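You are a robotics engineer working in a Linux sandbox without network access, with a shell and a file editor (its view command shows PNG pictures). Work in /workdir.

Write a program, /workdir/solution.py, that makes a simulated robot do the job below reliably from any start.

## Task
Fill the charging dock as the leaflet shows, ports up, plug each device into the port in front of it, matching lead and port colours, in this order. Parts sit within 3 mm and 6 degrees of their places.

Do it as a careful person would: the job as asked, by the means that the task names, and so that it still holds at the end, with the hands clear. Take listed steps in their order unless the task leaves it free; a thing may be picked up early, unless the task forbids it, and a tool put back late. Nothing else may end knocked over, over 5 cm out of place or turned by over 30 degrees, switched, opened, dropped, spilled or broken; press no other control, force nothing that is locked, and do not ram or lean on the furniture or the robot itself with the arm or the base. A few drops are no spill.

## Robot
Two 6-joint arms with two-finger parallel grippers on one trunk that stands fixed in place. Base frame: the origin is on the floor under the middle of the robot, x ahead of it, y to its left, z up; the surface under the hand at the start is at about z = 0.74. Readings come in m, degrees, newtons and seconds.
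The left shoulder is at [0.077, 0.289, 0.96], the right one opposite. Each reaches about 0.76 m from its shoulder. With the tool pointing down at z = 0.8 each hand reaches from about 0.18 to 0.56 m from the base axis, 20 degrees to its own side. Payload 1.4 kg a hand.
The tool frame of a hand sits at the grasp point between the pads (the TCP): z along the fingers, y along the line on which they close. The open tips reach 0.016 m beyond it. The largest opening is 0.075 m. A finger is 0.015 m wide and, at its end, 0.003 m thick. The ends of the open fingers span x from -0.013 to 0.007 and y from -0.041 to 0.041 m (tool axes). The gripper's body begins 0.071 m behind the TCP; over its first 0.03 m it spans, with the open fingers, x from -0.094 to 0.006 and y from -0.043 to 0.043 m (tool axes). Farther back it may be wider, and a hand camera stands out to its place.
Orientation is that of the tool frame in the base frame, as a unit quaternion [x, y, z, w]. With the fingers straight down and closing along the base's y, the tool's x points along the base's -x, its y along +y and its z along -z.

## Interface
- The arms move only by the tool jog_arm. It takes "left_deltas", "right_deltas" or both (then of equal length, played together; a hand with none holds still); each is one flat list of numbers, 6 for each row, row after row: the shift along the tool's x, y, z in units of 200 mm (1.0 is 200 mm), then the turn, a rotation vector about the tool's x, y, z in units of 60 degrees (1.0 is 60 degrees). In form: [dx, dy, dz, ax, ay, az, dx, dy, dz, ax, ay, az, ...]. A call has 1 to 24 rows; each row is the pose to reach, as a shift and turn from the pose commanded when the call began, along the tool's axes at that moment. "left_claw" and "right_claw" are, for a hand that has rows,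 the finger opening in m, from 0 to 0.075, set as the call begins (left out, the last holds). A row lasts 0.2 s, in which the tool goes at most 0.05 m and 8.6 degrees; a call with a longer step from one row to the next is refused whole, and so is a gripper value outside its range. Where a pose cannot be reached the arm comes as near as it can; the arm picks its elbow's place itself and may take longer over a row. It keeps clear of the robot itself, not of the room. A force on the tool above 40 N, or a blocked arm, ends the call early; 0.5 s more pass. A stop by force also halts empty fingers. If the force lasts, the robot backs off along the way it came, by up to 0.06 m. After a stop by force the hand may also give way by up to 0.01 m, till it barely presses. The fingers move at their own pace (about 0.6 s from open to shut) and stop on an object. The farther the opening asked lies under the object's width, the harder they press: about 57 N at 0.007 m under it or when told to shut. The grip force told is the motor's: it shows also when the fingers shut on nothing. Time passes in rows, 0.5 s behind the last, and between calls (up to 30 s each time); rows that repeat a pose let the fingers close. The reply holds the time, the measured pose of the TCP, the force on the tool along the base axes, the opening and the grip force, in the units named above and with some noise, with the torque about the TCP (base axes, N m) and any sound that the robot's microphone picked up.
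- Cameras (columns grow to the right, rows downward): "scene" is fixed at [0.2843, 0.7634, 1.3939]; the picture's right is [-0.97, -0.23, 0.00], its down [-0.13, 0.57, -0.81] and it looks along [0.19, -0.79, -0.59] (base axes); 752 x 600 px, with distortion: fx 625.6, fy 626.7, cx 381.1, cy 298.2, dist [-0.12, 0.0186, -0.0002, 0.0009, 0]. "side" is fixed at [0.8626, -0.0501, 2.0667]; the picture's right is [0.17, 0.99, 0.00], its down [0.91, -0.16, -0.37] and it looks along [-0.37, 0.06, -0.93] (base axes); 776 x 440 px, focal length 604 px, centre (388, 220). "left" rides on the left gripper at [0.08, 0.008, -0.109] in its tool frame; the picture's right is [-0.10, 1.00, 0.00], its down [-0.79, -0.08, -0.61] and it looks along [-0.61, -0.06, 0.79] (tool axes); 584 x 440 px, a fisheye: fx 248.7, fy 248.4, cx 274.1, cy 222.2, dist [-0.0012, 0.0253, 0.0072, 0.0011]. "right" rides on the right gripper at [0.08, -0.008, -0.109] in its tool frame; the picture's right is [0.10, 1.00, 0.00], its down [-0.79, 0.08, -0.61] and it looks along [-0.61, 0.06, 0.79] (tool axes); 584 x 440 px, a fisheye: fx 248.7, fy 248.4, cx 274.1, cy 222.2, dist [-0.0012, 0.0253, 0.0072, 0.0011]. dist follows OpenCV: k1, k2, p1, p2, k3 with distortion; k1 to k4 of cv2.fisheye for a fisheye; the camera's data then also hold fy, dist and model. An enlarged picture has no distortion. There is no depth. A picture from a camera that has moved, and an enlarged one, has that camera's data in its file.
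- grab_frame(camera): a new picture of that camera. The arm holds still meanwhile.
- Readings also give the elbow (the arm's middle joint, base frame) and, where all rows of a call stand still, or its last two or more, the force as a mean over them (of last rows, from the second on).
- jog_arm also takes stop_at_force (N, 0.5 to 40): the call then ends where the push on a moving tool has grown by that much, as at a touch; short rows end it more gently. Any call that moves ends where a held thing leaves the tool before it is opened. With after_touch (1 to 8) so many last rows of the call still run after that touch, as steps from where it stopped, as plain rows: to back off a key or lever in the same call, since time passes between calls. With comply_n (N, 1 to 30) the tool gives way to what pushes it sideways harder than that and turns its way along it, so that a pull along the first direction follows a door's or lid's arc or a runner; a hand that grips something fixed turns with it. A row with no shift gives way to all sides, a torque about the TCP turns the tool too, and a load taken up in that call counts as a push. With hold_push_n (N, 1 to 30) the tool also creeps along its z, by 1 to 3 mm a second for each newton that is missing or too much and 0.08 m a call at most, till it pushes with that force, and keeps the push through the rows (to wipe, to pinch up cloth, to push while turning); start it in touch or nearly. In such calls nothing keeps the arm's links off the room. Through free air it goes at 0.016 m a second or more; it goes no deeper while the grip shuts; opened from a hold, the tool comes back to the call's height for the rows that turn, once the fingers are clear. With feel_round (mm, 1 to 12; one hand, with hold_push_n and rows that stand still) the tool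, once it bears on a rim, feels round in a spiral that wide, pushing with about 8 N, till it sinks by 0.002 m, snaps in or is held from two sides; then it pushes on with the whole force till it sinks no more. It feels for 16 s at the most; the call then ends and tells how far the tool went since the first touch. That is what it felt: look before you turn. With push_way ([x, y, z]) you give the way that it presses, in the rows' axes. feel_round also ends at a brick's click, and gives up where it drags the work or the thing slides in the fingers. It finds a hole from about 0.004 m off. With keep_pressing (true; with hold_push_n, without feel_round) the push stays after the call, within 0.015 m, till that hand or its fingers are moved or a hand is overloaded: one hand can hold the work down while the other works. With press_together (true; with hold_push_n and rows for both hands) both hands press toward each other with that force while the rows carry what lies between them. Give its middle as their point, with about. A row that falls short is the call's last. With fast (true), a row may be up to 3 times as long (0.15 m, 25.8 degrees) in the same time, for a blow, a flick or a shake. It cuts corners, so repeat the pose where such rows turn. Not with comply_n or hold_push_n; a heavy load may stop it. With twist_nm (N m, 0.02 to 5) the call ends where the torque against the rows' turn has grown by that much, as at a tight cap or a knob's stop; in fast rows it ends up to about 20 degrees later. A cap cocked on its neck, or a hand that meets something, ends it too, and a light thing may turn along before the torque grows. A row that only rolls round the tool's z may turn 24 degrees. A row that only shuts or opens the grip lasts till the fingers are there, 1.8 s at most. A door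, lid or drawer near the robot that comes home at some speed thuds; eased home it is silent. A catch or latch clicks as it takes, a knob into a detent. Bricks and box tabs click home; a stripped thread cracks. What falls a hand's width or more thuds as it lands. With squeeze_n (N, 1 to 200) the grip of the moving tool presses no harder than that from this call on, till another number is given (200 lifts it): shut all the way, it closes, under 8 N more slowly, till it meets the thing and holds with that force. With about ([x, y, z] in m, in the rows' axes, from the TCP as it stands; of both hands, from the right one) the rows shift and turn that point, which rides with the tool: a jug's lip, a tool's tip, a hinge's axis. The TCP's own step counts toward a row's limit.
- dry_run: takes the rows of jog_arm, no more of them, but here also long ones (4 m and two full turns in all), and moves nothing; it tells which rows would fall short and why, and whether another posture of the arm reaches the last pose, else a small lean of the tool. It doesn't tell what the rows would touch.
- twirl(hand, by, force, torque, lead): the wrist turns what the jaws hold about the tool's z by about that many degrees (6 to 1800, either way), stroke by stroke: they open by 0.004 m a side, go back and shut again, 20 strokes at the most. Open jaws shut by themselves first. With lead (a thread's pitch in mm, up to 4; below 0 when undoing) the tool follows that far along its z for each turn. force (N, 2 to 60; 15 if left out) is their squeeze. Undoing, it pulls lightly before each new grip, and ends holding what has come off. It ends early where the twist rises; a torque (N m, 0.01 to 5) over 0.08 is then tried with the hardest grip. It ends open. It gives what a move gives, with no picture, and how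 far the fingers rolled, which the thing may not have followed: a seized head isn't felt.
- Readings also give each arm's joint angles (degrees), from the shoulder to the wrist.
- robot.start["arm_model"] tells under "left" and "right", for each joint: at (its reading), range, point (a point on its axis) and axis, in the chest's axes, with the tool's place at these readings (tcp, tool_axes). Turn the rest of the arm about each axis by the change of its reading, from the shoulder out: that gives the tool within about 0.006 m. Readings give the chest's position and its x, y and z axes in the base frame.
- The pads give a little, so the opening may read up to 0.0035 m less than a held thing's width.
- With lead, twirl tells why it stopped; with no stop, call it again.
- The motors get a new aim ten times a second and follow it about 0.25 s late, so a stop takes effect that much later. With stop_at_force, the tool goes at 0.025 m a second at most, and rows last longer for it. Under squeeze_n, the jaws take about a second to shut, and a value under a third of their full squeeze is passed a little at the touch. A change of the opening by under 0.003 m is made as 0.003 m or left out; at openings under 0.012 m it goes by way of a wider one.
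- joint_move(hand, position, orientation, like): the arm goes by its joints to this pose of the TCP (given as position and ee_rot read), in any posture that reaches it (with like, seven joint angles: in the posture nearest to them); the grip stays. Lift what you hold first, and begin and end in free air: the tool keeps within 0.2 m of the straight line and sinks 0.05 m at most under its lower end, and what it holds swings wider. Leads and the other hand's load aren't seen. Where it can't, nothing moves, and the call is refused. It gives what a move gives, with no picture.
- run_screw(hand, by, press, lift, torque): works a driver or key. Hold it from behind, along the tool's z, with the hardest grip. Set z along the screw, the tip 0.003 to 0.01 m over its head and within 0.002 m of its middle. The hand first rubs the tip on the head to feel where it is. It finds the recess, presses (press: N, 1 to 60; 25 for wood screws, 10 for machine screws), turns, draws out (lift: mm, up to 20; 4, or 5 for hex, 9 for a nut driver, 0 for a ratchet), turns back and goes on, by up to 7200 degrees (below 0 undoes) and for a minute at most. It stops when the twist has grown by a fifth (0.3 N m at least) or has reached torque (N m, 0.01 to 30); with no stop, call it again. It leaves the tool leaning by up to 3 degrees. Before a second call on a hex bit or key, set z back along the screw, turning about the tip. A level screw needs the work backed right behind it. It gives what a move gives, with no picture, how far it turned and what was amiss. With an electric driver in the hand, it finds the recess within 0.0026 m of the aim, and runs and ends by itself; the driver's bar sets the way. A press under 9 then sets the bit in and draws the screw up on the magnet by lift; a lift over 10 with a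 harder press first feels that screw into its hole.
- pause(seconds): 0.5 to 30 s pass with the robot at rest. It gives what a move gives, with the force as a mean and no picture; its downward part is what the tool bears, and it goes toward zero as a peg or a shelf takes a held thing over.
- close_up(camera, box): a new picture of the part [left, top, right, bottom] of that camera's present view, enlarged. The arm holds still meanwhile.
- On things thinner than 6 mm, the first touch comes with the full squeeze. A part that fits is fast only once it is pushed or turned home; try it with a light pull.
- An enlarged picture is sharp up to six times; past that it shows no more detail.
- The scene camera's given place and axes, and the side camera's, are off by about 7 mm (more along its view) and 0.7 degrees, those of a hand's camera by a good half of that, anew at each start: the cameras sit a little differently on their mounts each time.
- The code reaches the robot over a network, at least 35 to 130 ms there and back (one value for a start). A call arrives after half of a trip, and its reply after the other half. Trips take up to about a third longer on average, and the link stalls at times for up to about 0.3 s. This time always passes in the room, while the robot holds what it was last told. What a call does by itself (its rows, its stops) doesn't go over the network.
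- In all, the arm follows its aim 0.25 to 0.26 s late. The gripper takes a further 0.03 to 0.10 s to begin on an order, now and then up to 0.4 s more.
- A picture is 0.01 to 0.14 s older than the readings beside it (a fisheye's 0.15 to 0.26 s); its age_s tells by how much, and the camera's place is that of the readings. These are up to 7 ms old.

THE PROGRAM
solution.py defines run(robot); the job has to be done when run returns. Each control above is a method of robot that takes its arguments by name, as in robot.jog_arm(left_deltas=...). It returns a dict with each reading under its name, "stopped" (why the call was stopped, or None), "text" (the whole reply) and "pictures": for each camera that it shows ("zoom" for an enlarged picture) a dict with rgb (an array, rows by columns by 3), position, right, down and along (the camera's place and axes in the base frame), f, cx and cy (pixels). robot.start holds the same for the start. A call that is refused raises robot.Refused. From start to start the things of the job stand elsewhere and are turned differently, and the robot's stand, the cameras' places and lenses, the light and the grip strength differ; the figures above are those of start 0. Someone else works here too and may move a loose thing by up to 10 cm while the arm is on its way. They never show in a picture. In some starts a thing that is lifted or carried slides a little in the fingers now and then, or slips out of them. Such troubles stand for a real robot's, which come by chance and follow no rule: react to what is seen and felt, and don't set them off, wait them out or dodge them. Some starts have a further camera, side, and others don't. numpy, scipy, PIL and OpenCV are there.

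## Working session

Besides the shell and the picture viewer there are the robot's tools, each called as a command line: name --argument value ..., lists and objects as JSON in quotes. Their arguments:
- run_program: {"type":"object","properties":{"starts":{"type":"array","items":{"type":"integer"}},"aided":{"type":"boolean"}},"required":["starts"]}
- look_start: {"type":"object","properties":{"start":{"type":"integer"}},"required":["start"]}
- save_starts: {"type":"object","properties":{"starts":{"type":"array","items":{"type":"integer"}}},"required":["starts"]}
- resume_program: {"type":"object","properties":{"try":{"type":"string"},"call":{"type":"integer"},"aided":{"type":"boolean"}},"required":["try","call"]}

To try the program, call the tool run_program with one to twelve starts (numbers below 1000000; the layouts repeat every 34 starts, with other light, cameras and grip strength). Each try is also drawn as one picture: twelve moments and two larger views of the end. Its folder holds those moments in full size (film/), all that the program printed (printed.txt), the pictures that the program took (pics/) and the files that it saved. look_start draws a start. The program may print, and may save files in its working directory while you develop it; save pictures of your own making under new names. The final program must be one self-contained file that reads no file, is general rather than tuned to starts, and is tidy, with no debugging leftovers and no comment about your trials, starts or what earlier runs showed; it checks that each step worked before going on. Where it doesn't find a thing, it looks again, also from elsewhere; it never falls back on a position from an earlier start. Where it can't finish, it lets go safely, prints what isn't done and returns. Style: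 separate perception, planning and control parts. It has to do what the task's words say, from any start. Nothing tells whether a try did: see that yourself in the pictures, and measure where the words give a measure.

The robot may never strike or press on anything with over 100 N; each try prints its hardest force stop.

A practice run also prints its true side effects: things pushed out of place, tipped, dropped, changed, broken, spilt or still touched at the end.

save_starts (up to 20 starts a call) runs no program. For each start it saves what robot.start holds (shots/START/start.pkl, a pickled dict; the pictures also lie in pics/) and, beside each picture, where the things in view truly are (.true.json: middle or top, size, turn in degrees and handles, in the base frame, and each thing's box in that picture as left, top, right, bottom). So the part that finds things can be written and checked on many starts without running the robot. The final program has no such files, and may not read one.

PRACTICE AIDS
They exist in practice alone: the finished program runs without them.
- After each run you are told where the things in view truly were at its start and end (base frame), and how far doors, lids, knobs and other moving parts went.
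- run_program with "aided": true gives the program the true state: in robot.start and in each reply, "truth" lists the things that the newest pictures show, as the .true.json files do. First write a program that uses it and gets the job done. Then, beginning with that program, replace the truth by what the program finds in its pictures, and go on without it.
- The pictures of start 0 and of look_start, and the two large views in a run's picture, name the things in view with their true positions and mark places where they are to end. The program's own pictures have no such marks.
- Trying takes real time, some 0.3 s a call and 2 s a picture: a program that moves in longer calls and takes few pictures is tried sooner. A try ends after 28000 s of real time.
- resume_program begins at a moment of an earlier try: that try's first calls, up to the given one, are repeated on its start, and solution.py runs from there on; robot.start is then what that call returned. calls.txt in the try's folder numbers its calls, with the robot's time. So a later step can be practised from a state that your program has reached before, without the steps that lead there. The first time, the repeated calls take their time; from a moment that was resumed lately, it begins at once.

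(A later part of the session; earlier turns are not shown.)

```bash
cd /workdir && cat src/80_hands.py src/90_job.py exp/log.py exp/collect.py exp/snap.py; cat sm.py fits.py
```

```text
# ======================================================================
# Control: picking up and putting in
# ======================================================================

TAPS = np.vstack([np.zeros(3), turn(Z, np.array([180, 60, 300, 0, 120, 240])) @ X])


@dataclass
class Hold:
    arm: Arm
    part: Part
    grip: Grip

    @property
    def frame(self):
        """Where the part is."""
        return self.arm.tool @ inverse(self.grip.tool)


class Hands:
    """Moves one part at a time, and checks each step by sight and by the arm's readings."""

    def __init__(self, scene, eyes):
        self.scene, self.eyes, self.hold = scene, eyes, None

    def pick(self, arm, part, grip, play):
        """Takes a part up, unless a close look shows that it needs another grip."""
        self.eyes.call(arm)
        above = lambda height: shifted(part.frame @ grip.tool, height * way_out(part.frame, part.frame @ grip.tool))
        arm.reopen(grip.opening(play), self.scene.obstacles())
        arm.travel(above(STAND_OFF), self.scene.obstacles())
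        planned = part.frame
        seen = self.eyes.measure(arm, part)
        if not seen:
            self.eyes.confirm(part)
        if apart(planned, part.frame)[0] > 8 * MM or apart(planned, part.frame)[1] > 8:
            return
        if not seen:
            self.eyes.call(arm)
            arm.travel(above(STAND_OFF), self.scene.obstacles())
            self.eyes.measure(arm, part)
        arm.slide(above(26 * MM))
        arm.settle(above(0), 0.6)
        grip = grip.closed_at(inverse(part.frame) @ arm.tool)
        arm.set_fingers(0.0)
        print("  gripped", arm.opening * 1000, grip.width * 1000, arm.force)
        if abs(arm.opening - grip.width + 1.2 * MM) > 2.5 * MM:
            self.release(arm, grip.opening(play), part.frame)
            raise Setback(f"the fingers missed the {part.shape.name}")
        self.hold = Hold(arm, part, grip)
        arm.load = apply(inverse(grip.tool), part.shape.skin())
        rise, part.frame, part.place = part.depth + 25 * MM, None, None
        arm.slide(shifted(arm.aim, rise * Z), 5 * MM)
        self.check_hold()

    def check_hold(self):
        hold = self.hold
        if hold.arm.opening < hold.grip.width - 3.7 * MM:
            hold.arm.load, self.hold = NO_LOAD, None
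            raise Setback(f"the {hold.part.shape.name} slipped out")

    def take_stock(self):
        """After a surprise: forgets a part that is no longer in the fingers."""
        if self.hold is not None:
            self.hold.arm.set_fingers(0.0)
            with contextlib.suppress(Setback):
                self.check_hold()

    def release(self, arm, opening, frame):
        """Opens the fingers and backs them off a part."""
        arm.set_fingers(opening)
        arm.load, self.hold = NO_LOAD, None
        arm.slide(shifted(arm.aim, STAND_OFF * way_out(frame, arm.aim)), 7 * MM)

    def align(self, place, mouth):
        """Brings the held part, by sight, to just above the mouth of its place."""
        hold, above = self.hold, shifted(mouth, 5 * MM * Z)
        for look in range(4):
            self.check_hold()
            self.eyes.gauge(hold, place, from_the_side=look == 0)
            print("  align", gap(above, hold.frame) * U)
            if look and np.all(np.abs(gap(above, hold.frame)) < spreads([2, 2, 3], 1.0)):
                return
            hold.arm.settle(above @ hold.grip.tool)

    def slide_rate(self, frame):
        """How far the held part slides sideways on a level for each metre that the arm is told to go below it."""
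        give = self.hold.arm.chain.give(frame @ self.hold.grip.tool, frame[:3, 3], Z)
        return 0.75 * give[:3] / give[2] - 0.75 * Z

    def tap_in(self, mouth, scatter):
        """Dips the held part into the mouth of its place, each time a little elsewhere, till it goes in."""
        hold = self.hold
        for aside in TAPS * scatter:
            hold.arm.play(shifted(mouth @ hold.grip.tool, aside + np.c_[[4, 3, 2, 1, 0, -1, -2, -3.5, -5, -7]] * MM * Z))
            print("  tap", aside[:2] * 1000, gap(mouth, hold.frame) * U, hold.arm.force)
            if (hold.frame - mouth)[2, 3] < -3.7 * MM:
                return True
        return False

    def set_down(self, frame):
        """Lowers the held part till it bears, then takes the push off. Tells whether it got all the way down."""
        hold, arm = self.hold, self.hold.arm
        home = frame @ hold.grip.tool
        arm.play(np.concatenate([line(arm.aim, home, 2.5 * MM), shifted(home, -np.c_[[2, 4, 5]] * MM * (Z + self.slide_rate(frame)))]))
        print("  down", gap(frame, hold.frame) * U, arm.force)
        height = (hold.frame - frame)[2, 3]
        arm.slide(shifted(home, max(height - MM, -3 * MM) * Z))
        return height < 3.5 * MM

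    def put(self, place, frame):
        hold, arm = self.hold, self.hold.arm
        obstacles, mouth = self.scene.obstacles(hold.part), shifted(frame, place.depth * Z)
        above = shifted(mouth @ hold.grip.tool, np.c_[[20, 35, 50, 65]] * MM * Z)
        room = arm.planner.clearance(above, obstacles, arm.opening, arm.load)
        room = np.where(arm.planner.slack(above) > 2, np.minimum(room, Planner.MARGIN), -1)
        arm.travel(above[room.argmax()], obstacles, pace=0.7)
        for attempt in range(5):
            self.check_hold()
            arm.slide(shifted(mouth @ hold.grip.tool, 11 * MM * Z), 5 * MM)
            self.align(place, mouth)
            if (not place.depth or self.tap_in(mouth, (0.8 + 0.25 * attempt) * MM)) and self.set_down(frame):
                break
        else:
            arm.slide(shifted(mouth @ hold.grip.tool, 20 * MM * Z), 5 * MM)
            raise Setback(f"the {hold.part.shape.name} does not go in")
        hold.part.frame, hold.part.place = frame, place
        self.release(arm, hold.grip.opening(RELEASE_PLAY), frame)
        if not self.eyes.measure(arm, hold.part, 2.0):
            self.eyes.confirm(hold.part)


# ======================================================================
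# The job
# ======================================================================

class Job:
    PATIENCE = 4

    def __init__(self, robot):
        self.arms = [Arm(robot, name, chain) for name, chain in chains_of(robot.start).items()]
        self.scene = Scene()
        self.eyes = Eyes(robot, self.arms, self.scene)
        self.hands = Hands(self.scene, self.eyes)

    def prepare(self):
        if self.scene.dock is None:
            for arm in self.arms:
                self.eyes.park(arm)
            self.eyes.find_dock()
            for camera in self.eyes.fixed:
                camera.register(self.scene.dock)
        for arm in self.arms:
            if len(arm.calibration.sightings) < 6:
                self.eyes.calibrate(arm)
        if not self.scene.surveyed and self.hands.hold is None:
            self.eyes.survey()

    def cheapest(self, parts, goals, choose, good_enough, without=(), extra=[]):
        """The best choice for any of some parts, by way of more and more stopovers till one is good enough."""
        planners = [arm.planner for arm in self.arms]
        for relays, limit in ((0, good_enough), (1, 50), (3, 50)):
            best = min(((*choose(Itinerary(part, goals, stopovers(self.scene, part, goals) if relays else [], relays, planners,
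                                           self.scene.solids(part, *without) + extra)), part) for part in parts), key=lambda choice: choice[0])
            if best[0] < limit:
                break
        return best

    def make_room(self, parts, goal, waiting):
        """Moves a device that keeps the arms from some parts or from their goal."""
        scene, points = self.scene, [goal.frame[:3, 3]] + [part.middle for part in parts]
        loose = [device for device in scene.devices if device.place not in scene.pockets and device not in parts + waiting]
        loose.sort(key=lambda device: np.linalg.norm(device.middle - points, axis=1).min())
        for count, device in enumerate(loose, 1):
            if np.isfinite(self.cheapest(parts, [goal], Itinerary.best_grip, 50, loose[:count])[0]):
                print("ROOM", device.shape.name)
                for_good = device.depth or not scene.empty(scene.slots)
                places = [scene.pockets[scene.devices.index(device)]] if for_good else aside_places(scene, device, points)
                return self.deliver([device], places, parts + waiting)
        raise Setback(f"no way for the {parts[0].shape.name}")

    def set_off(self, goals):
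        """Puts the held part into a goal, or into the best place on the way there."""
        hold = self.hands.hold
        choose = lambda itinerary: itinerary.best_place(self.arms.index(hold.arm), hold.grip)
        cost, place, frame, _ = self.cheapest([hold.part], goals, choose, 6)
        print("PUT", round(cost, 1), place in goals, frame[:3, 3] * 1000)
        if np.isinf(cost):
            raise Setback(f"no place for the {hold.part.shape.name}")
        self.hands.put(place, frame)

    def deliver(self, parts, goals, waiting=[]):
        """Brings one of some parts into one of some places."""
        for _ in range(10):
            if any(part.sits_in(goals) for part in parts):
                return
            if self.hands.hold is None:
                cost, hand, grip, play, part = self.cheapest(parts, goals, Itinerary.best_grip, 11)
                if np.isinf(cost):
                    self.make_room(parts, goals[0], waiting)
                    continue
                print("PICK", part.shape.name, round(cost, 1), self.arms[hand].name, Rotation.from_matrix((part.frame @ grip.tool)[:3, :3] @ DOWN).as_euler("ZYX", True), play)
                self.hands.pick(self.arms[hand], part, grip, play)
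            if self.hands.hold is not None:
                self.set_off(goals if self.hands.hold.part in parts else [])
        raise Setback(f"the {parts[0].shape.name} does not get to its place")

    def fetch_early(self):
        """Brings closer any device that the dividers would cut off."""
        scene = self.scene
        fence = [DIVIDER.solid(slot.frame) for slot in scene.slots]
        for device, pocket in zip(scene.devices, scene.pockets):
            if not device.depth and np.isinf(self.cheapest([device], [pocket], Itinerary.best_grip, 50, scene.devices, fence)[0]):
                print("EARLY", device.shape.name)
                self.deliver([device], aside_places(scene, device, [scene.dock[:3, 3], scene.rack.middle]))

    def fill_dock(self):
        scene = self.scene
        if not scene.within(scene.slots):
            self.fetch_early()
        for index in reversed(range(len(scene.slots))):
            self.deliver([part for part in scene.dividers if part.place not in scene.slots[index + 1:]], [scene.slots[index]])
        for pocket, device in zip(scene.pockets[::-1], scene.devices[::-1]):
            self.deliver([device], [pocket])

    def do(self):
        for _ in range(self.PATIENCE):
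            try:
                self.prepare()
                self.fill_dock()
                break
            except Setback as setback:
                print("SETBACK", setback)
                self.hands.take_stock()
                self.scene.surveyed = self.hands.hold is not None
        self.collect()


def run(robot):
    Job(robot).do()
import pickle as _pk, io as _io, zlib as _zl, base64 as _b64
def _shapes(g): return {s.name:s for s in (g['DIVIDER'],g['RACK'],*g['DEVICES'],*g['WIDE_PLUGS'],*g['NARROW_PLUGS'])}
def dump_job(job,g):
    class P(_pk.Pickler):
        def persistent_id(s,o):
            n=type(o).__name__
            if n=='_Rec': return ('robot',)
            if n=='Shape': return ('shape',o.name)
            if isinstance(o,type) and g.get(o.__name__) is o: return ('class',o.__name__)
            if o is job.scene.cells: return ('cells',)
            if n=='ndarray' and o.ndim==3 and o.size>300000: return ('zeros',o.shape,o.dtype.str)
            if n=='Generator': return ('rng',)
    f=_io.BytesIO(); P(f,2).dump(job); return _b64.b85encode(_zl.compress(f.getvalue(),9)).decode()
def load_job(text,robot,g):
    class Un(_pk.Unpickler):
        def persistent_load(s,p):
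            if p[0]=='robot': return robot
            if p[0]=='shape': return _shapes(g)[p[1]]
            if p[0]=='class': return g[p[1]]
            if p[0]=='cells': return g['Scene']().cells
            if p[0]=='rng': return np.random.default_rng(1)
            return np.zeros(p[1],p[2])
    return Un(_io.BytesIO(_zl.decompress(_b64.b85decode(text)))).load()
import pickle as _pk, builtins as _b, io as _io, traceback as _tb, time as _tm
class _Rec:
    def __init__(s, robot):
        s._r=robot; s.start=robot.start; s.Refused=robot.Refused; s.log=[('start',{},s._strip(robot.start))]
    def _strip(s,r):
        d={k:v for k,v in r.items() if k!='pictures'}
        d['pictures']={k:{a:b for a,b in v.items() if a!='rgb'} for k,v in r.get('pictures',{}).items()}
        return d
    def __getattr__(s,name):
        if name.startswith('_'): raise AttributeError(name)
        f=getattr(s._r,name)
        def call(**kw):
            try: r=f(**kw)
            except s.Refused as e:
                s.log.append((name,kw,{'refused':str(e)})); raise
            s.log.append((name,kw,s._strip(r))); return r
        return call
_run=run
_out=_io.StringIO()
_rec=None
def print(*a,**k):
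    _b.print(f'[{len(_rec.log)-1 if _rec else 0}]',*a,**k,file=_out)
NOTES=[]
_VIEWS={}
_vinit=View.__init__
def _vi(self,picture,table=None):
    _vinit(self,picture,table); self.call=len(_rec.log)-1
    if self.call:
        for k,v in _VIEWS.items():
            if not isinstance(v,tuple) and k<self.call-60: _VIEWS[k]=_vpack(v)
        _VIEWS[self.call]=self
def _vpack(v): return (v.frame,v.table,[(s.corners,s.normals,s.offsets) for s in v.blockers])
View.__init__=_vi
_SNAPS={}
def SNAP(job): _SNAPS[len(_rec.log)-1]=dump_job(job,globals())
def _snapped(f):
    def g(self,*a,**k):
        if _rec and len(_rec.log)-1 not in _SNAPS: SNAP(self)
        return f(self,*a,**k)
    return g
for _n in ('deliver','connect','set_off','inspect'):
    if hasattr(Job,_n): setattr(Job,_n,_snapped(getattr(Job,_n)))
U=np.r_[[1000]*3,[57.3]*3]
def run(robot):
    global _rec
    np.set_printoptions(linewidth=200,suppress=True,precision=2)
    _rec=_Rec(robot); t0=_tm.time()
    try: _run(_rec)
    except Exception:
        _tb.print_exc(file=_out)
    finally:
        print('real',int(_tm.time()-t0),'cpu',int(_tm.process_time()))
        _pk.dump((_rec.log,NOTES,{k:v if isinstance(v,tuple) else _vpack(v) for k,v in _VIEWS.items()}),open('log.pkl','wb'))
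        _pk.dump(_SNAPS,open('snaps.pkl','wb'))
        open('out.txt','w').write(_out.getvalue())
        _b.print(_out.getvalue()[-250:])

def _collect(self):
    arm=self.arms[1]; eyes=self.eyes
    SNAP(self)
    for x,y in ((0.3,-0.1),(0.3,-0.3),(0.45,-0.27),(0.6,-0.33),(0.62,-0.2)):
        for _ in eyes.tour(arm,np.array([x,y,TABLE_Z]),(0.2,0.3),55,1):
            NOTES.append(("wide",arm.glance().call))
            NOTES.append(("zoom",arm.look(lattice((x-.12,x+.12),(y-.12,y+.12),[TABLE_Z])).call))
    eyes.park(arm)
    for c in eyes.fixed: NOTES.append(("fixed",c.look(lattice((.22,.75),(-.42,.1),[TABLE_Z])).call))
    SNAP(self)
Job.collect=_collect
import pickle as _pk, io as _io, zlib as _zl, base64 as _b64
def _shapes(g): return {s.name:s for s in (g['DIVIDER'],g['RACK'],*g['DEVICES'],*g['WIDE_PLUGS'],*g['NARROW_PLUGS'])}
def dump_job(job,g):
    class P(_pk.Pickler):
        def persistent_id(s,o):
            n=type(o).__name__
            if n=='_Rec': return ('robot',)
            if n=='Shape': return ('shape',o.name)
            if isinstance(o,type) and g.get(o.__name__) is o: return ('class',o.__name__)
            if o is job.scene.cells: return ('cells',)
            if n=='ndarray' and o.ndim==3 and o.size>300000: return ('zeros',o.shape,o.dtype.str)
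            if n=='Generator': return ('rng',)
    f=_io.BytesIO(); P(f,2).dump(job); return _b64.b85encode(_zl.compress(f.getvalue(),9)).decode()
def load_job(text,robot,g):
    class Un(_pk.Unpickler):
        def persistent_load(s,p):
            if p[0]=='robot': return robot
            if p[0]=='shape': return _shapes(g)[p[1]]
            if p[0]=='class': return g[p[1]]
            if p[0]=='cells': return g['Scene']().cells
            if p[0]=='rng': return np.random.default_rng(1)
            return np.zeros(p[1],p[2])
    return Un(_io.BytesIO(_zl.decompress(_b64.b85decode(text)))).load()
import sys,re
# compact story of a try: python3 sm.py RUN [from_call] [to_call] [extra words]
run=sys.argv[1]; a=int(sys.argv[2]) if len(sys.argv)>2 else 0; b=int(sys.argv[3]) if len(sys.argv)>3 else 99999; extra=sys.argv[4:]
out=[]; taps=0
for ln in open(f'runs/{run}/out.txt'):
    m=re.match(r'\[(\d+)\]\s+(\S+)(.*)',ln)
    if not m:
        if 'Error' in ln or 'File' in ln: out.append('\n'+ln.rstrip())
        continue
    c,w,rest=int(m[1]),m[2],re.sub(r'\s+',' ',m[3])
    if not a<=c<=b: continue
    if w in extra or 'all' in extra: out.append(f'\n[{c}] {w}{rest[:130]}')
    elif w=='PICK': out.append(f'\n[{c}] PICK{re.sub(r"(\d)\.\d*(?=[ \]])",r"\1",rest)[:60]}')
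    elif w=='PUT': out.append(' PUT'+(' goal' if 'True' in rest else ' relay'))
    elif w=='tap': out.append(' t')
    elif w=='align': out.append(' a')
    elif w=='down': out.append(' d'+rest.replace('[',' ').split()[2])
    elif w=='measure': x=re.search(r'([\d.]+) \d+ ([\d.]+) \[',rest); out.append(f' m{x[1]}/{x[2]}')
    elif w.isupper(): out.append(f'\n[{c}] {w}{rest[:130]}')
print(''.join(out))
import sys
from rp import *
from lib import *
SH={s.name:s for s in (DIVIDER,RACK,*DEVICES,*WIDE_PLUGS,*NARROW_PLUGS)}
def show(r,calls,cols=3,w=520,out='pics/a.png',crop=False):
    ims=[]
    for c in calls:
        v=r.view(c); im=v.rgb.copy(); P=None
        for n in r.notes:
            if n[0]=='fit' and n[1]==c:
                P=apply(n[3],shape_edges(SH[n[2]],v,n[3]).points); draw(v,P,im=im)
        for n in r.tagged('dock'): draw(v,apply(n[1],DOCK_EDGES.points),(255,0,255),im=im)
        ims.append(label(im,c))
    tile(ims,out,cols,w)
if __name__=='__main__':
    r=Run(sys.argv[1]); show(r,[int(x) for x in sys.argv[4:]],int(sys.argv[2]),int(sys.argv[3]))
```

```bash
cd /workdir && python3 sm.py 018_start15 95 215 all | cut -c1-170 | head -90; diff src_old/72_eyes.py src/72_eyes.py | head -120
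```

```text
[95] anchor 0.98 107 [ 0.23 0.23 0.97 -0.01 -0.02 0.03]
[95] gauge divider 1 0.8 35 1.0 [ 8.42 0.09 2.76 0.13 -7.11 0.23]
[95] align [ 8.17 0.48 2.18 0.11 -7.07 0.32]
[97] anchor 0.98 113 [ 0.45 0.4 -0.45 0.01 -0.02 0.08]
[97] gauge divider 1 0.77 34 1.0 [-0.04 0.03 -0.04 0.01 0.01 0.04]
[97] align [-1.45 -0.15 -0.15 -0.06 0.14 -0.27]
[98] tap [0. 0.] [-1.89 0.12 -1.36 0.03 0.19 -0.23] [ 5. -5.4 9. ]
[99] tap [-1.05 0. ] [-2.2 0.7 -1.46 0. 0.08 -0.12] [ 3.5 -2.4 8. ]
[100] tap [0.53 0.91] [ 0.33 1.14 -5.97 0.08 -0.06 0.01] [ 1. -1. 1.9]
[101] down [-0.38 0.24 0.22 -0.11 -0.76 -0.06] [ 5.7 -3. 6.7]
[105] anchor 0.85 119 [-1.07 -1.46 -0.05 0. 0.13 -0.15]
[105] measure divider 0.91 40 1.0 [ 0.11 -0.15 0.11 -0.09 -0.21 0.33]
[105] PICK divider 6.3 right [ 0.52 -40.21 -0.11] 0.016
[110] anchor 0.84 116 [ 1.53 -2.05 0.12 -0.08 -0.02 -0.18]
[110] measure divider 0.91 40 1.0 [-0.07 -0. -0.06 -0.14 -0.02 -1.02]
[113] gripped 4.1000000000000005 4.500000000000001 [0.1 1.2 0.4]
[114] PUT 0.2 True [ 557.69 -186.15 760. ]
[117] anchor 0.99 98 [ 0.35 -0.6 -0.27 -0.01 -0.06 -0.05]
[118] anchor 0.97 261 [ 0.37 0.86 -0.53 0.05 -0.13 0.02]
[119] anchor 1.0 474 [ 0.16 0.27 0.33 0.07 -0.01 -0.01]
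[119] gauge divider 3 0.86 133 0.88 [-0.24 -0.06 0.43 0.09 -0.15 -0.57]
[119] align [-0.05 -0.52 7.41 -0.15 0.18 -0.96]
[121] anchor 0.98 99 [ 0.19 -0.47 0.23 0.05 -0.05 -0.07]
[121] gauge divider 1 0.95 42 0.87 [-5.6 -0.54 3.58 -0.64 3.16 0.56]
[121] align [-6.53 -0.8 2.67 -0.84 3.35 0.61]
[123] anchor 0.97 94 [-0.07 0.38 -0.27 -0.02 0. 0.01]
[123] gauge divider 1 0.91 40 0.85 [ 0.02 -0.02 0.07 0.01 0. -0.02]
[123] align [-1.08 -0.83 -0.16 -0.05 0.07 -0.11]
[124] tap [0. 0.] [ 4. -0.25 0.14 -0.14 -0.88 -0.27] [-4.4 0.6 11. ]
[125] tap [-0.8 0. ] [ 2.59 -0.38 0.05 0.07 -0.99 -0.19] [-6.9 -0.7 9.3]
[126] tap [0.4 0.69] [ 3.61 0.14 0.43 -0.03 -0.78 -0.23] [-4.7 -0.2 9.5]
[127] tap [ 0.4 -0.69] [ 4.28 -1.27 0.46 -0.04 -0.99 -0.23] [-5.3 -0.2 9.8]
[128] tap [0.8 0. ] [ 4.38 -0.77 0.35 -0.04 -0.99 -0.23] [-4.3 -1.1 9.8]
[129] tap [-0.4 0.69] [ 2.9 0.24 0.23 -0.04 -0.89 -0.23] [-3.6 -1.6 9.9]
[130] tap [-0.4 -0.69] [ 3.5 -0.57 0.34 -0.04 -0.89 -0.23] [-5.8 -1.1 9.2]
[132] anchor 0.99 96 [-0.04 0.48 0.84 -0.01 -0.05 0. ]
[133] anchor 0.9 227 [ 0.3 0.94 -0.6 0.05 -0.07 0.13]
[134] anchor 1.0 460 [ 0.15 0.26 0.28 0.09 0. -0.01]
[134] gauge divider 3 0.69 109 0.81 [ 5.59 0.42 -2.33 0.49 -3.09 -0.65]
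[134] align [ 5.68 -0.52 1.92 0.3 -2.96 -0.87]
[136] anchor 0.98 100 [-0.05 -0.68 -0.5 0.01 0.02 -0.01]
[136] gauge divider 1 0.86 38 0.83 [-4.51 -0.46 2.49 -0.51 1.83 0.67]
[136] align [-4.75 0.47 3.22 -0.45 1.92 0.57]
[138] anchor 0.97 96 [ 0.25 -0.33 -0.4 -0.02 0.03 -0. ]
[138] gauge divider 1 0.93 41 0.85 [-1.82 -0.04 0.32 0.07 1.86 -0.06]
[138] align [-2.29 -0.34 0.81 0.05 2.01 -0.32]
[140] anchor 0.9 87 [-0.14 0.69 -0.13 0. 0.03 0.04]
[140] gauge divider 1 0.98 43 0.81 [ 0.03 0.01 0.12 -0.02 0.02 0.03]
[140] align [ 0.25 -0.95 0.45 -0.11 0.14 -0.09]
[141] tap [0. 0.] [ 3.15 -0.35 0.24 0.02 -0.77 -0.04] [-3.9 -1. 10.5]
[142] tap [-1.05 0. ] [ 3.35 -0.55 0.46 0.02 -1.02 -0.04] [-1.4 -0.9 10. ]
[143] tap [0.53 0.91] [ 4.76 0.67 0.04 -0.09 -0.91 -0.09] [-6.2 0.1 14.2]
[144] tap [ 0.53 -0.91] [ 3.17 -1.13 0.13 -0.09 -0.66 -0.08] [-6.5 -0.4 10.4]
[145] tap [1.05 0. ] [ 4.36 -1.04 0.35 -0.09 -0.92 -0.09] [-9.4 -1.2 12.2]
[146] tap [-0.53 0.91] [ 3.96 0.57 0.34 -0.09 -0.92 -0.09] [-5.4 -0.7 10.8]
[147] tap [-0.53 -0.91] [ 2.96 -1.62 0.24 0.06 -0.77 -0.15] [-5.8 -0.1 10.2]
[149] anchor 0.97 95 [ 0.14 -0.89 0.38 0. -0.02 -0.09]
[150] anchor 0.91 227 [ 0.26 0.82 -0.53 0.04 -0.07 0.13]
[151] anchor 1.0 461 [ 0.15 0.26 0.29 0.09 0. -0.01]
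[151] gauge divider 3 0.67 105 0.79 [ 6.5 0.4 -2.64 0.34 -3.69 -0.55]
[151] align [ 6.91 -0.37 1.45 0.13 -3.54 -0.58]
[153] anchor 1.0 99 [-0.35 0.79 0.01 -0.01 -0. 0.06]
[153] gauge divider 1 0.86 38 0.83 [-4.88 -0.42 2.69 -0.4 2.05 0.62]
[153] align [-5.15 -0.6 3.16 -0.42 2.32 0.5 ]
[155] anchor 0.99 97 [ 0.22 -0.18 -0.26 0.01 -0.01 -0.03]
[155] gauge divider 1 0.98 43 0.83 [-3.27 -0.15 1.2 -0.02 2.27 0.1 ]
[155] align [-4.26 -0.22 0.79 -0.09 2.43 0.02]
[157] anchor 0.96 92 [-0.1 -0.14 -0.22 -0.01 0.03 0. ]
[157] gauge divider 1 0.98 43 0.81 [-0. 0.02 0.01 0.04 -0.02 -0.02]
[157] align [-0.26 -0.84 -0.14 -0.02 0.1 -0.3 ]
[158] tap [0. 0.] [ 3.05 -0.59 0.79 -0.07 -0.91 -0.36] [-9.7 -2.6 11.9]
[159] tap [-1.3 0. ] [ 2.64 -0.11 0.9 0.03 -1.02 -0.32] [-5.2 -0.6 12.2]
[160] tap [0.65 1.13] [ 4.26 0.03 0.88 -0.17 -0.8 -0.41] [-6.6 -1.1 14.3]
[161] tap [ 0.65 -1.13] [ 4.25 -1.5 1. -0.07 -0.91 -0.36] [-5.5 -1.4 14.2]
[162] tap [1.3 0. ] [ 4.53 -0.29 0.98 -0.07 -0.76 -0.36] [-8.4 -1.2 11.6]
[163] tap [-0.65 1.13] [ 3.53 0.16 0.59 -0.13 -1.01 -0.51] [-6.3 -0.7 12.7]
[164] tap [-0.65 -1.13] [ 2.96 -1.82 0.92 0.03 -1.16 -0.32] [-5. -0.3 12.7]
[166] anchor 0.99 95 [-0.37 1.58 0.48 -0.01 -0.01 0.13]
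[167] anchor 0.91 217 [ 0.33 1. -0.56 0.03 -0.05 0.12]
[168] anchor 1.0 462 [ 0.15 0.26 0.27 0.09 0.01 -0.01]
[168] gauge divider 3 0.68 107 0.85 [ 8.4 0.64 -3.45 0.56 -4.35 -0.69]
[168] align [ 7.22 -0.48 -0.64 0.51 -4.18 -0.88]
[171] anchor 0.97 96 [ 0.31 -1.97 -0.42 0.01 -0. -0.09]
[171] gauge divider 1 0.86 38 0.9 [-2.64 -0.21 0.18 -0.49 3.93 0.27]
[171] align [-2.05 1.56 1.04 -0.55 3.8 0.64]
[173] anchor 0.98 94 [ 0.05 0.29 0.08 -0.02 0.01 -0.02]
[173] gauge divider 1 0.82 37 0.85 [ 0.01 -0.03 0.02 0. -0. -0.04]
[173] align [ 1.15 0.36 0.77 0.04 -0.3 0.12]
[174] tap [0. 0.] [ 3.5 -0.14 -2.18 -0.11 -0.85 0.11] [-3.7 -0.7 8. ]
172c172
<         contents = {part: RACK_SLOTS[scene.rack_slots.index(part.place)] for part in scene.within(scene.rack_slots)}
---
>         contents = {part: part.place.seat for part in scene.within(scene.rack_slots)}
211a212,214
>         for part in loose:
>             if not part.standing:
>                 self.confirm(part, 3)
228c231
<         """Takes a close look at a part that isn't held and updates its pose; it is a setback if it isn't there."""
---
>         """Takes a close look at a part that isn't held, and updates its pose. Tells whether it was seen."""
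233,235c236,237
<         slack = prior * 1.5
<         anchored = part.depth and self.anchored(view, place, scene.solids(place.host), min(shift_mm, 4.0))
<         if anchored:
---
>         slack = prior * 1.5 if place or part.standing else spreads(1.5 * shift_mm, 8)
>         if part.depth and self.anchored(view, place, scene.solids(place.host), min(shift_mm, 4.0)):
238c240
<             slack = prior * (2, 2, 12, 2, 2, 2)
---
>             slack = spreads([1, 1, 3], [4, 5, 2])
243,247c245,260
<         if fit.support < (0.7 if share < 0.4 else 0.4):
<             if anchored:
<                 part.frame = part.place = None
<             raise Setback(f"the {shape.name} is not where it was")
<         part.frame = fit.frame
---
>         if fit.support < (0.72 if share < 0.4 else 0.55) or fit.count < 25:
>             return False
>         part.frame = port_up(view, shape, fit.frame, others) if shape.has_port else fit.frame
>         return True
> 
>     def confirm(self, part, looks=1):
>         """Measures a part from wherever it can be seen well; it is a setback if it isn't there."""
>         seen, target = 0, apply(part.frame, (0, 0, 0.8 * part.shape.size[2]))
>         for arm in sorted(self.arms, key=lambda arm: np.linalg.norm(arm.tool[:3, 3] - target)):
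>             for _ in self.tour(arm, target, (0.17, 0.3), 35, 3, [part]):
>                 seen += self.measure(arm, part)
>                 if seen >= looks:
>                     return
>         if not seen:
>             part.frame = part.place = None
>             raise Setback(f"the {part.shape.name} is not where it was")
260c273
<         fit = best_fit(views, shape, hold.frame, arm.tool @ pose(PAD), prior, spreads([4, 0.5, 4], [1, 6, 1]), others)
---
>         fit = best_fit(views, shape, hold.frame, arm.tool @ pose(PAD), prior, spreads([4, 0.5, 4], [1, 9, 1]), others)
264c277
<         if fit.support < (0.6 if share < 0.35 else 0.35):
---
>         if fit.support < (0.6 if share < 0.35 else 0.45):
```

```bash
cd /workdir && ls src_old; for s in 1 12 27 20 6 8; do echo "== $s"; python3 sm.py 018_start$s | cut -c1-260; done
```

```text
00_head.py
10_parts.py
20_view.py
30_dock.py
32_fingers.py
34_search.py
36_fit.py
40_scene.py
50_kin.py
52_calib.py
54_plan.py
56_grip.py
58_places.py
70_arm.py
72_eyes.py
80_hands.py
90_job.py
== 1

[66] PICK divider 7 left [ -3 -53 0 ] 0.016 m0.87/0.58 PUT goal a a a t t t t t t t a a a a t t t t t t t a a a a t t t t t t t a a a a t t t t t t t a a t t d-1. m0.91/1.0
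[161] PICK divider 6 left [ -3 -40 0 ] 0.016 m0.82/0.83 PUT goal a a a a t t t t t t t a a a a t t t t t t t a a a t t t t t t t a a a a t t t t t t t a a a t d0.81 m0.89/1.0
[255] PICK divider 5 left [ -3 -30 0 ] 0.016 m0.78/1.0 PUT goal a a a t d8.52 a a a t d8.34 a a a a t d7.34 a a a t d8.78 a a a t t t t t t t
[328] SETBACK the divider does not go in PUT goal a a a t d8.65 a a a t d7.8 a a a t t t t t t t a a a a t d8.44 a a a t t t t t t t
[399] SETBACK the divider does not go in PUT goal a a a t t t t t t t a a t d-0.64 m0.93/1.0
[428] PICK divider 5 left [ -3 -20 0 ] 0.016 m0.91/0.83 PUT goal a a a a t t t t t t t a a a a t t t t t t t a a a t d8.29 a a a t t t t t t t a a a t t t t t t t
[515] SETBACK the divider does not go in PUT goal a a a a t t t t t t t a a a t t t t t t t a a a a t t t t t t t a a a t t t t t t t a a a a t t t t t t t
[600] SETBACK the divider does not go in
== 12

[69] PICK divider 6 right [ 27 -53 0 ] 0.016 m0.95/0.25 PUT goal a a a t t t t t t t a a a t t t t t t t a a a t t t t t t t a a a t t t t t t t a a a t t t t t t t
[157] SETBACK the divider does not go in PUT goal a a a t t t t t t t a a a t t t t t t t a a a a t t t t t t t
[212] SETBACK the divider is not in the hand as it should be PUT goal
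[218] SETBACK the divider is not in the hand as it should be PUT goal
[224] SETBACK the divider is not in the hand as it should be
== 27

[66] PICK divider 7 right [ 4 -53 0 ] 0.016 m0.91/0.94 PUT goal a a t d-0.91 m0.82/1.0
[86] PICK divider 8 left [ 4 -53 0 ] 0.016 m0.89/1.0 PUT goal a a a t t t t t t t a a a t t t t t t t a a a t t t t t t t a a a a t t t t t t t a a t t t t t t t
[170] SETBACK the divider does not go in PUT goal a a a a t t t t t t t a a a a t t t t t t t a a t t t t t t t a a a a t t t t t t t a a t t t t t t t
[253] SETBACK the divider does not go in PUT goal a a a a t t t t t t t a a a a t t t t t t t a a t t t t t t t a a a a t t t t t t t a a t t t t t t t
[333] SETBACK the divider does not go in PUT goal a a a a t t t t t t t a a a t t t t t t t a a a t t t t t t t a a a a t t t t t t t a a t t t t t t t
[411] SETBACK the divider does not go in
== 20

[66] EARLY speaker
[66] PICK speaker 10 right [ 15 -53 0 ] 0.016 m0.62/0.84 PUT goal a a d0.67 m0.6/0.86
[86] PICK divider 7 left [-27 -53 0 ] 0.016 m0.75/0.88 PUT goal a a t d-0. m0.93/1.0
[108] PICK divider 6 left [-27 -30 0 ] 0.016 m0.86/0.88 PUT goal a a a t t t t t t t a a t t t t t t t a a t d-0.31 m0.89/1.0
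[157] PICK divider 5 left [-27 -20 0 ] 0.016 m0.89/0.81 PUT goal a a a a t d6.81 a a t t d-0.42 m0.93/1.0
[193] PICK divider 5 left [-27 -20 0 ] 0.016 m0.89/0.86 PUT goal a a t d-0.44 m0.86/1.0
[213] PICK divider 10 left [ 62 -10 0 ] 0.016 m0.0/0.0 m0.83/0.23 m0.0/0.0 PUT goal a a t d-0.58 m0.92/1.0
[238] PICK speaker 6 right [ 44 -10 0 ] 0.016 m0.85/0.97 PUT goal a a t d-2.25 m0.95/0.92
[258] PICK slim battery pack 10 left [ 14 -40 0 ] 0.016 m0.77/1.0 PUT goal a a a a t d-1.16 m0.79/1.0
[285] PICK big battery pack 5 left [ 64 -20 0 ] 0.016 m0.9/1.0 PUT goal a a t d-0.6 m0.87/1.0
[308] PICK phone 5 left [-27 -20 0 ] 0.016 m0.77/1.0
[317] SETBACK the fingers missed the phone
[338] PICK phone 5 left [-27 -20 0 ] 0.016 m0.85/0.98
[345] SETBACK the fingers missed the phone
[366] PICK phone 5 left [-27 -20 0 ] 0.016 m0.79/0.98
[373] SETBACK the fingers missed the phone
[394] PICK phone 5 left [-27 -20 0 ] 0.016 m0.81/1.0
[401] SETBACK the fingers missed the phone
== 6

[66] PICK divider 5 right [ 7 -20 0 ] 0.016 m0.91/0.92 PUT goal a a a t t t t t t t a a t d-0.37 m0.82/1.0
[101] PICK divider 5 right [ 7 -20 0 ] 0.016 m0.84/0.62 PUT goal a a t t d-1.03 m0.89/0.98
[121] PICK divider 5 right [ 7 -30 0 ] 0.016 m0.89/0.69 PUT goal a a a t d6.08 a a a t d7.35 a a a a t d6.02 a a a t d6.39 a a a a t d6.31
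[187] SETBACK the divider does not go in PUT goal a a a a t d6.08 a a a t t t t t t t a a a t d5.93 a a a t d6.15 a a t d-0.79 m0.87/1.0
[247] PICK divider 6 right [ 7 -40 0 ] 0.016 m0.91/0.65 PUT goal a a t d0.15 m0.82/1.0
[268] PICK divider 10 right [ 97 -10 -0 ] 0.016 m0.0/0.0 m0.92/0.08 m0.0/0.0 PUT goal a a t d-0.24 m0.86/0.98
[294] PICK speaker 12 left [-102 -10 0 ] 0.016 m0.78/0.97 PUT relay a a d-2.78 m0.81/0.97
[312] PICK speaker 6 right [ 90 -19 -0] 0.016 m0.83/1.0 PUT goal a a t d-1.04 m0.82/0.96
[333] PICK slim battery pack 5 right [-16 -30 0 ] 0.016 m0.75/1.0 PUT goal a a a t d-0.91 m0.72/1.0
[356] PICK big battery pack 6 right [ 66 -40 -0 ] 0.016 m0.85/0.7 PUT goal a a t d-0.85 m0.91/0.98
[379] PICK phone 5 right [ 7 -20 0 ] 0.016 m0.8/0.95
[390] SETBACK the fingers missed the phone
[411] PICK phone 5 right [ 7 -20 0 ] 0.016 m0.77/0.97
[418] SETBACK the fingers missed the phone
[439] PICK phone 5 right [ 6 -20 0 ] 0.016 m0.81/1.0
[446] SETBACK the fingers missed the phone
== 8

[62] PICK divider 10 left [-23 -30 0 ] 0.016 m0.86/0.94 PUT relay a a t t t t t t t a a t t t t t t t a a t t t t t t t a a t t t t t t t a a t t t t t t t
[126] SETBACK the divider does not go in PUT relay a a a t d-1.42 m0.84/1.0
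[140] PICK divider 5 right [ 0 -20 -0] 0.016 m0.89/1.0 PUT goal a a t d-0.67 m0.93/1.0
[161] PICK divider 10 left [-23 -30 0 ] 0.016 m0.86/0.88 PUT relay a a t t t t t t t a a a t t t t t t t a a t t d-0.63 m0.82/1.0
[205] PICK divider 5 right [ -0 -20 0] 0.016 m0.93/1.0 PUT goal a a a t t d1.63 m0.91/1.0
[229] PICK divider 7 left [-23 -53 0 ] 0.016 m1.0/0.08 PUT goal a a t d-0.39 m0.93/1.0
[249] PICK divider 6 left [-23 -40 0 ] 0.016 m0.91/0.38 PUT goal a a t d0.23 m0.88/1.0
[269] PICK divider 9 left [-113 -40 0 ] 0.016 m0.96/0.0 PUT goal a a a a t d1.91 m0.88/1.0
[292] PICK speaker 9 right [-10 -40 -0 ] 0.007 m0.94/1.0 PUT goal a a t t d-0.24 m0.8/0.98
[314] PICK slim battery pack 11 left [ 18 -10 0 ] 0.016 m0.61/0.95 PUT relay a a a d-4.24 m0.83/1.0
[335] PICK slim battery pack 5 right [ 91 -20 -0] 0.016 m0.87/1.0 PUT goal a a a a t d-2.11 m0.62/1.0
[362] PICK big battery pack 10 right [ 9 -30 0 ] 0.016 m0.89/0.9 PUT goal a a a t d-1.46 m0.87/0.19
[386] PICK phone 6 left [-23 -40 0 ] 0.016 m0.88/1.0
[394] SETBACK the fingers missed the phone
[415] PICK phone 6 left [-24 -40 0 ] 0.016 m0.9/0.97
[422] SETBACK the fingers missed the phone
[443] PICK phone 6 left [-25 -40 0 ] 0.016 m0.93/0.92
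[450] SETBACK the fingers missed the phone
```

```bash
cd /workdir && python3 fits.py 018_start15 3 560 117 118 119 121 123 134 && cat rp.py
```

```text
import pickle,glob,json,numpy as np,cv2
from PIL import Image
import lib
np.set_printoptions(linewidth=200,suppress=True,precision=2)
U=np.r_[[1000]*3,[57.3]*3]; lib.U=U
class Run:
    def __init__(s,d):
        s.d=d=d if '/' in d else glob.glob(f'runs/{d}')[0]
        s.log,s.notes,s.views=pickle.load(open(f'{d}/log.pkl','rb'))
        fs=sorted((f for f in glob.glob(f'{d}/pics/*.png') if not f.split('/')[-1].startswith('000_')),key=lambda f:int(f.split('/')[-1].split('_')[0]))
        ks=[k for k,l in enumerate(s.log) if k and l[2].get('pictures')]
        s.files=dict(zip(ks[::-1],fs[::-1])); s.seed=int(d.split('start')[-1].split('_')[0])
    def rgb(s,i): return np.array(Image.open(s.files[i]).convert('RGB'))
    def view(s,i):
        p=dict(list(s.log[i][2]['pictures'].values())[0]); p['rgb']=s.rgb(i)
        f,t,b=s.views[i]; v=lib.View(p,t); v.frame=f; v.blockers=[lib.Solid(*x) for x in b]; v.call=i; return v
    def tagged(s,*t): return [n for n in s.notes if n[:len(t)]==t]
def draw(v,pts,col=(0,255,0),im=None,r=0,k=1):
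    if im is None: im=cv2.resize(v.rgb,None,fx=k,fy=k,interpolation=cv2.INTER_CUBIC) if k!=1 else v.rgb.copy()
    for u in (v.project(pts)+.5)*k-.5:
        if abs(u).max()<5000: cv2.circle(im,tuple(int(round(x*8)) for x in u),int(r*8)+6,col,-1,cv2.LINE_AA,3)
    return im
def label(im,t): cv2.putText(im,str(t),(4,22),0,.7,(255,255,0),2); return im
def tile(ims,out,cols=3,w=None):
    if w: ims=[cv2.resize(i,(w,int(i.shape[0]*w/i.shape[1])),interpolation=cv2.INTER_AREA) for i in ims]
    h=max(i.shape[0] for i in ims); w=max(i.shape[1] for i in ims)
    W=np.zeros((h*((len(ims)+cols-1)//cols),w*cols,3),np.uint8)
    for k,i in enumerate(ims): W[k//cols*h:k//cols*h+i.shape[0],k%cols*w:k%cols*w+i.shape[1]]=i
    Image.fromarray(W).save(out)
def true_scene(seed,dock,off):
    from tr import truth
    from lib import Scene,flat_pose,inverse,RACK_SLOTS,resting,LYING,turn,Y
    S=Scene(); S.dock=dock; T=truth(seed)
    def fr(t): return flat_pose(t['centre'][0]+off[0],t['centre'][1]+off[1],t['foot_top_z'][0],t['yaw']+90)
    for p,n in zip(S.devices,('small phone','big battery pack','slim battery pack','pocket speaker')):
        if n in T: p.frame=fr(T[n])
    S.rack.frame=S.devices[0].frame@inverse(RACK_SLOTS[0])
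    for p,F in zip(S.dividers,RACK_SLOTS[1:]): p.frame=S.rack.frame@F
    for p in S.wide_plugs+S.narrow_plugs:
        t=T.get(p.shape.name)
        if t: p.frame=resting(p.shape,LYING[1],np.array(t['centre'])+(*off,0),t['yaw']-90)@lib.pose((0,0,p.shape.body.centre[2]-p.shape.size[2]/2))
    return S
OFF={3:(.004,-.0046),5:(-.0038,.009),10:(0,-.013),13:(.009,-.002),14:(-.003,.0045),26:(.013,-.0087)}
```

View /workdir/pics/a.png

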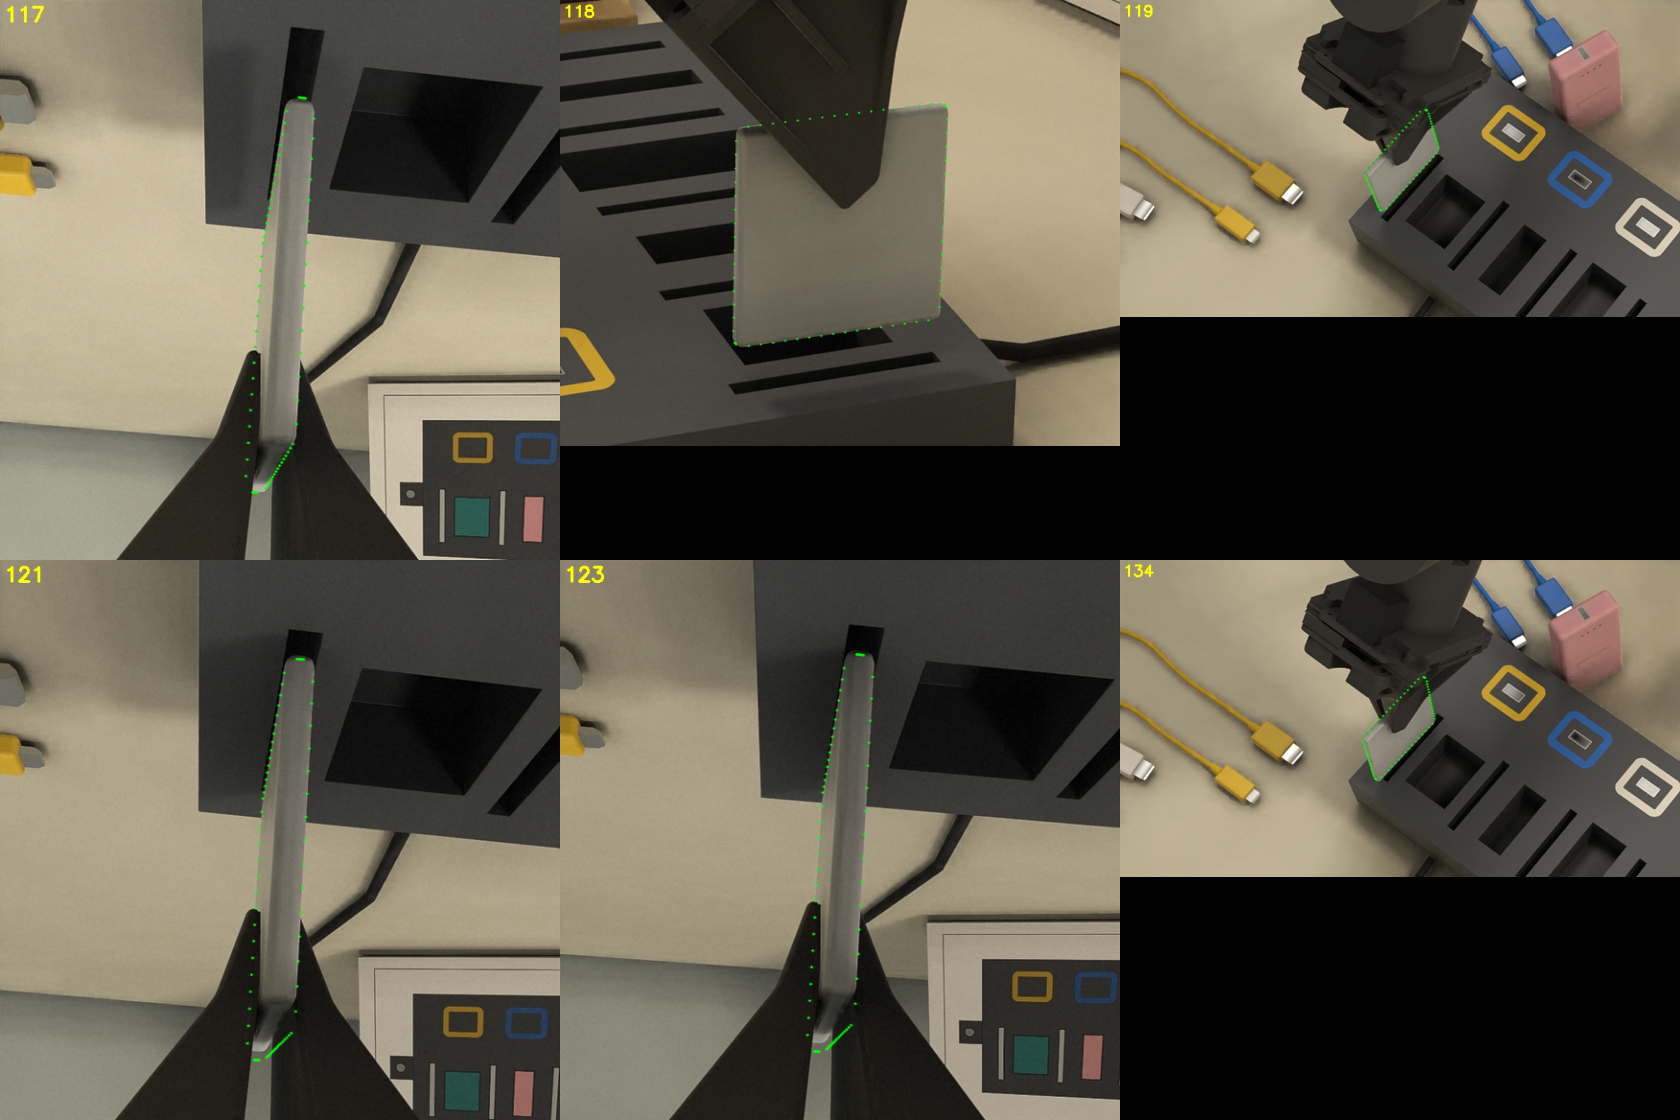

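```bash
cd /workdir && diff src_old/36_fit.py src/36_fit.py; diff src_old/20_view.py src/20_view.py; for s in 1 12 27 6; do echo == $s; grep -h gauge runs/018_start$s/out.txt | awk '{print $4}' | sort | uniq -c | tr '\n' ' '; done; python3 sm.py 018_start1 66 100 gauge align | cut -c1-150; python3 sm.py 018_start27 86 115 gauge align measure| cut -c1-150
```

```text
21,26c21,43
<     """Fits a part near its guessed pose, and with `slack` for a prior if the edges don't bear that out."""
<     near = fit_part(views, shape, guess, pivot, prior, others, FINE_REACHES[1:])
<     if near.support > 0.88:
<         return near
<     far = fit_part(views, shape, guess, pivot, slack, others, WIDE_REACHES)
<     return far if far.support > near.support + 0.05 else near
---
>     """Fits a part near its guessed pose. While the edges don't bear that out, climbs on in steps as long as `slack`."""
>     best, inside = fit_part(views, shape, guess, pivot, prior, others, FINE_REACHES[1:]), inverse(pivot) @ guess
>     to_beat = best.support + 0.07
>     for attempt, step in enumerate(np.random.default_rng(0).normal(size=(20, 6)) * slack):
>         if best.support > 0.86:
>             break
>         start = nudged(best.frame @ inverse(inside), step * (attempt > 0))
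>         fit = fit_part(views, shape, start @ inside, start, slack, others, WIDE_REACHES[min(attempt, 1):])
>         if fit.support > to_beat and fit.count > 0.9 * best.count:
>             best, to_beat = fit, fit.support + 0.03
>     return best
> 
> 
> def port_up(view, shape, frame, others):
>     """A device's pose, turned end for end if the view shows that its port is at the other end."""
>     ends = frame, frame @ pose(shape.size[2] * Z, turn(X, 180))
>     for end, other_end in (ends, ends[::-1]):
>         rim = socket_edges(shape)
>         points = apply(end, rim.points)
>         if unit(view.eye - points[0]) @ end[:3, 2] > 0.4 and view.sees(points, others).all():
>             found = match_edges(view, rim, end, 2.5 * MM, faintest=9.0)
>             return end if len(found.points) > 0.4 * found.sought else other_end
>     return frame
266c266
< def outline(block, eye, count=16):
---
> def outline(block, eye):
276,278c276,278
<             middle, half = middle + block.rounding * across, along * (inner[run] - 0.3 * MM)
<             sides.append(Edges.line(middle - half, middle + half, across, block.tint,
<                                     step=2 * (inner[run] - 0.3 * MM) / count, inward=face / 2))
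---
>             middle, half = middle + block.rounding * across, inner[run] - 0.3 * MM
>             sides.append(Edges.line(middle - half * along, middle + half * along, across, block.tint,
>                                     step=max(half / 8, 0.2 * MM), inward=face / 2))
281a282,285
> def socket_edges(shape):
>     return Edges.rectangle(shape.size[2] * Z, SOCKET_RIM, corner=0.7 * MM, step=MM)
> 
> 
291c295
<         parts.append(Edges.rectangle(shape.size[2] * Z, SOCKET_RIM, corner=0.7 * MM, step=MM))
---
>         parts.append(socket_edges(shape))
== 1
     75 1      32 3 == 12
     17 1      11 3 == 27
     44 1      21 2 == 6
     31 1      16 2       5 battery 
[66] PICK divider 7 left [ -3 -53 0 ] 0.016 m0.87/0.58 PUT goal
[79] gauge divider 3 0.75 125 1.0 [ 0.04 0.17 -0.29 0.41 0.65 0.32]
[79] align [0.07 2.04 5.65 0.74 1.14 0.15]
[81] gauge divider 1 0.86 42 1.0 [-14.27 0.56 4.2 -0. 4.73 -0.66]
[81] align [-14.56 -0.29 3.84 -0.14 4.89 -0.62]
[84] gauge divider 1 0.86 43 1.0 [ 0.05 0. 0.1 -0.08 -0.01 0.03]
[84] align [ 0.2 0.25 0.66 -0.05 -0.16 0.04] t t t t t t t
[95] gauge divider 3 0.82 128 1.0 [14.48 -0.67 -3.31 -0.7 -4.95 0.91]
[95] align [13.66 -0.55 1.4 -0.33 -5.16 0.83]
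[97] gauge divider 1 0.82 41 1.0 [ 3.68 0.31 0.74 0.91 -3.37 -0.29]
[97] align [ 5.21 0.85 2.92 0.75 -3.39 -0.03]
[99] gauge divider 1 0.82 41 1.0 [-11.86 0.33 2.79 -0.03 6.53 -0.45]
[99] align [-13.11 -1.58 3.59 -0.11 6.41 -0.37]

[86] measure divider 0.82 36 1.0 [ 0.05 0.02 0.01 0.06 -0.46 0.03]
[86] PICK divider 8 left [ 4 -53 0 ] 0.016
[90] measure divider 0.89 39 1.0 [ 0.01 0.26 0.04 0.31 -0.05 0.46] PUT goal
[98] gauge divider 2 0.68 69 1.0 [-1.61 0.22 0.71 0.44 0.18 0.3 ]
[98] align [-3.46 -0.92 5.65 0.5 0.55 0.09]
[100] gauge divider 1 0.94 46 1.0 [-9.38 0.4 3.62 -0.1 2.88 -0.3 ]
[100] align [-9.38 0.67 3.99 -0.23 2.99 -0.16]
[102] gauge divider 1 0.9 44 1.0 [ 0.01 -0.04 -0.03 -0.03 -0.04 0.01]
[102] align [-1.12 0.88 -1.89 0.22 0.14 -0.01] t t t t t t t
[112] gauge divider 2 0.61 58 1.0 [ 9.23 -0.24 -2.42 0.35 -2.59 0.02]
[112] align [ 7.23 -1.43 2.43 0.95 -2.66 -0.05]
[115] gauge divider 1 0.88 43 1.0 [-8.8 0.35 3.12 -0.21 1.96 -0.06]
[115] align [-6.38 0.46 4.8 -0.54 1.81 0.11]
```

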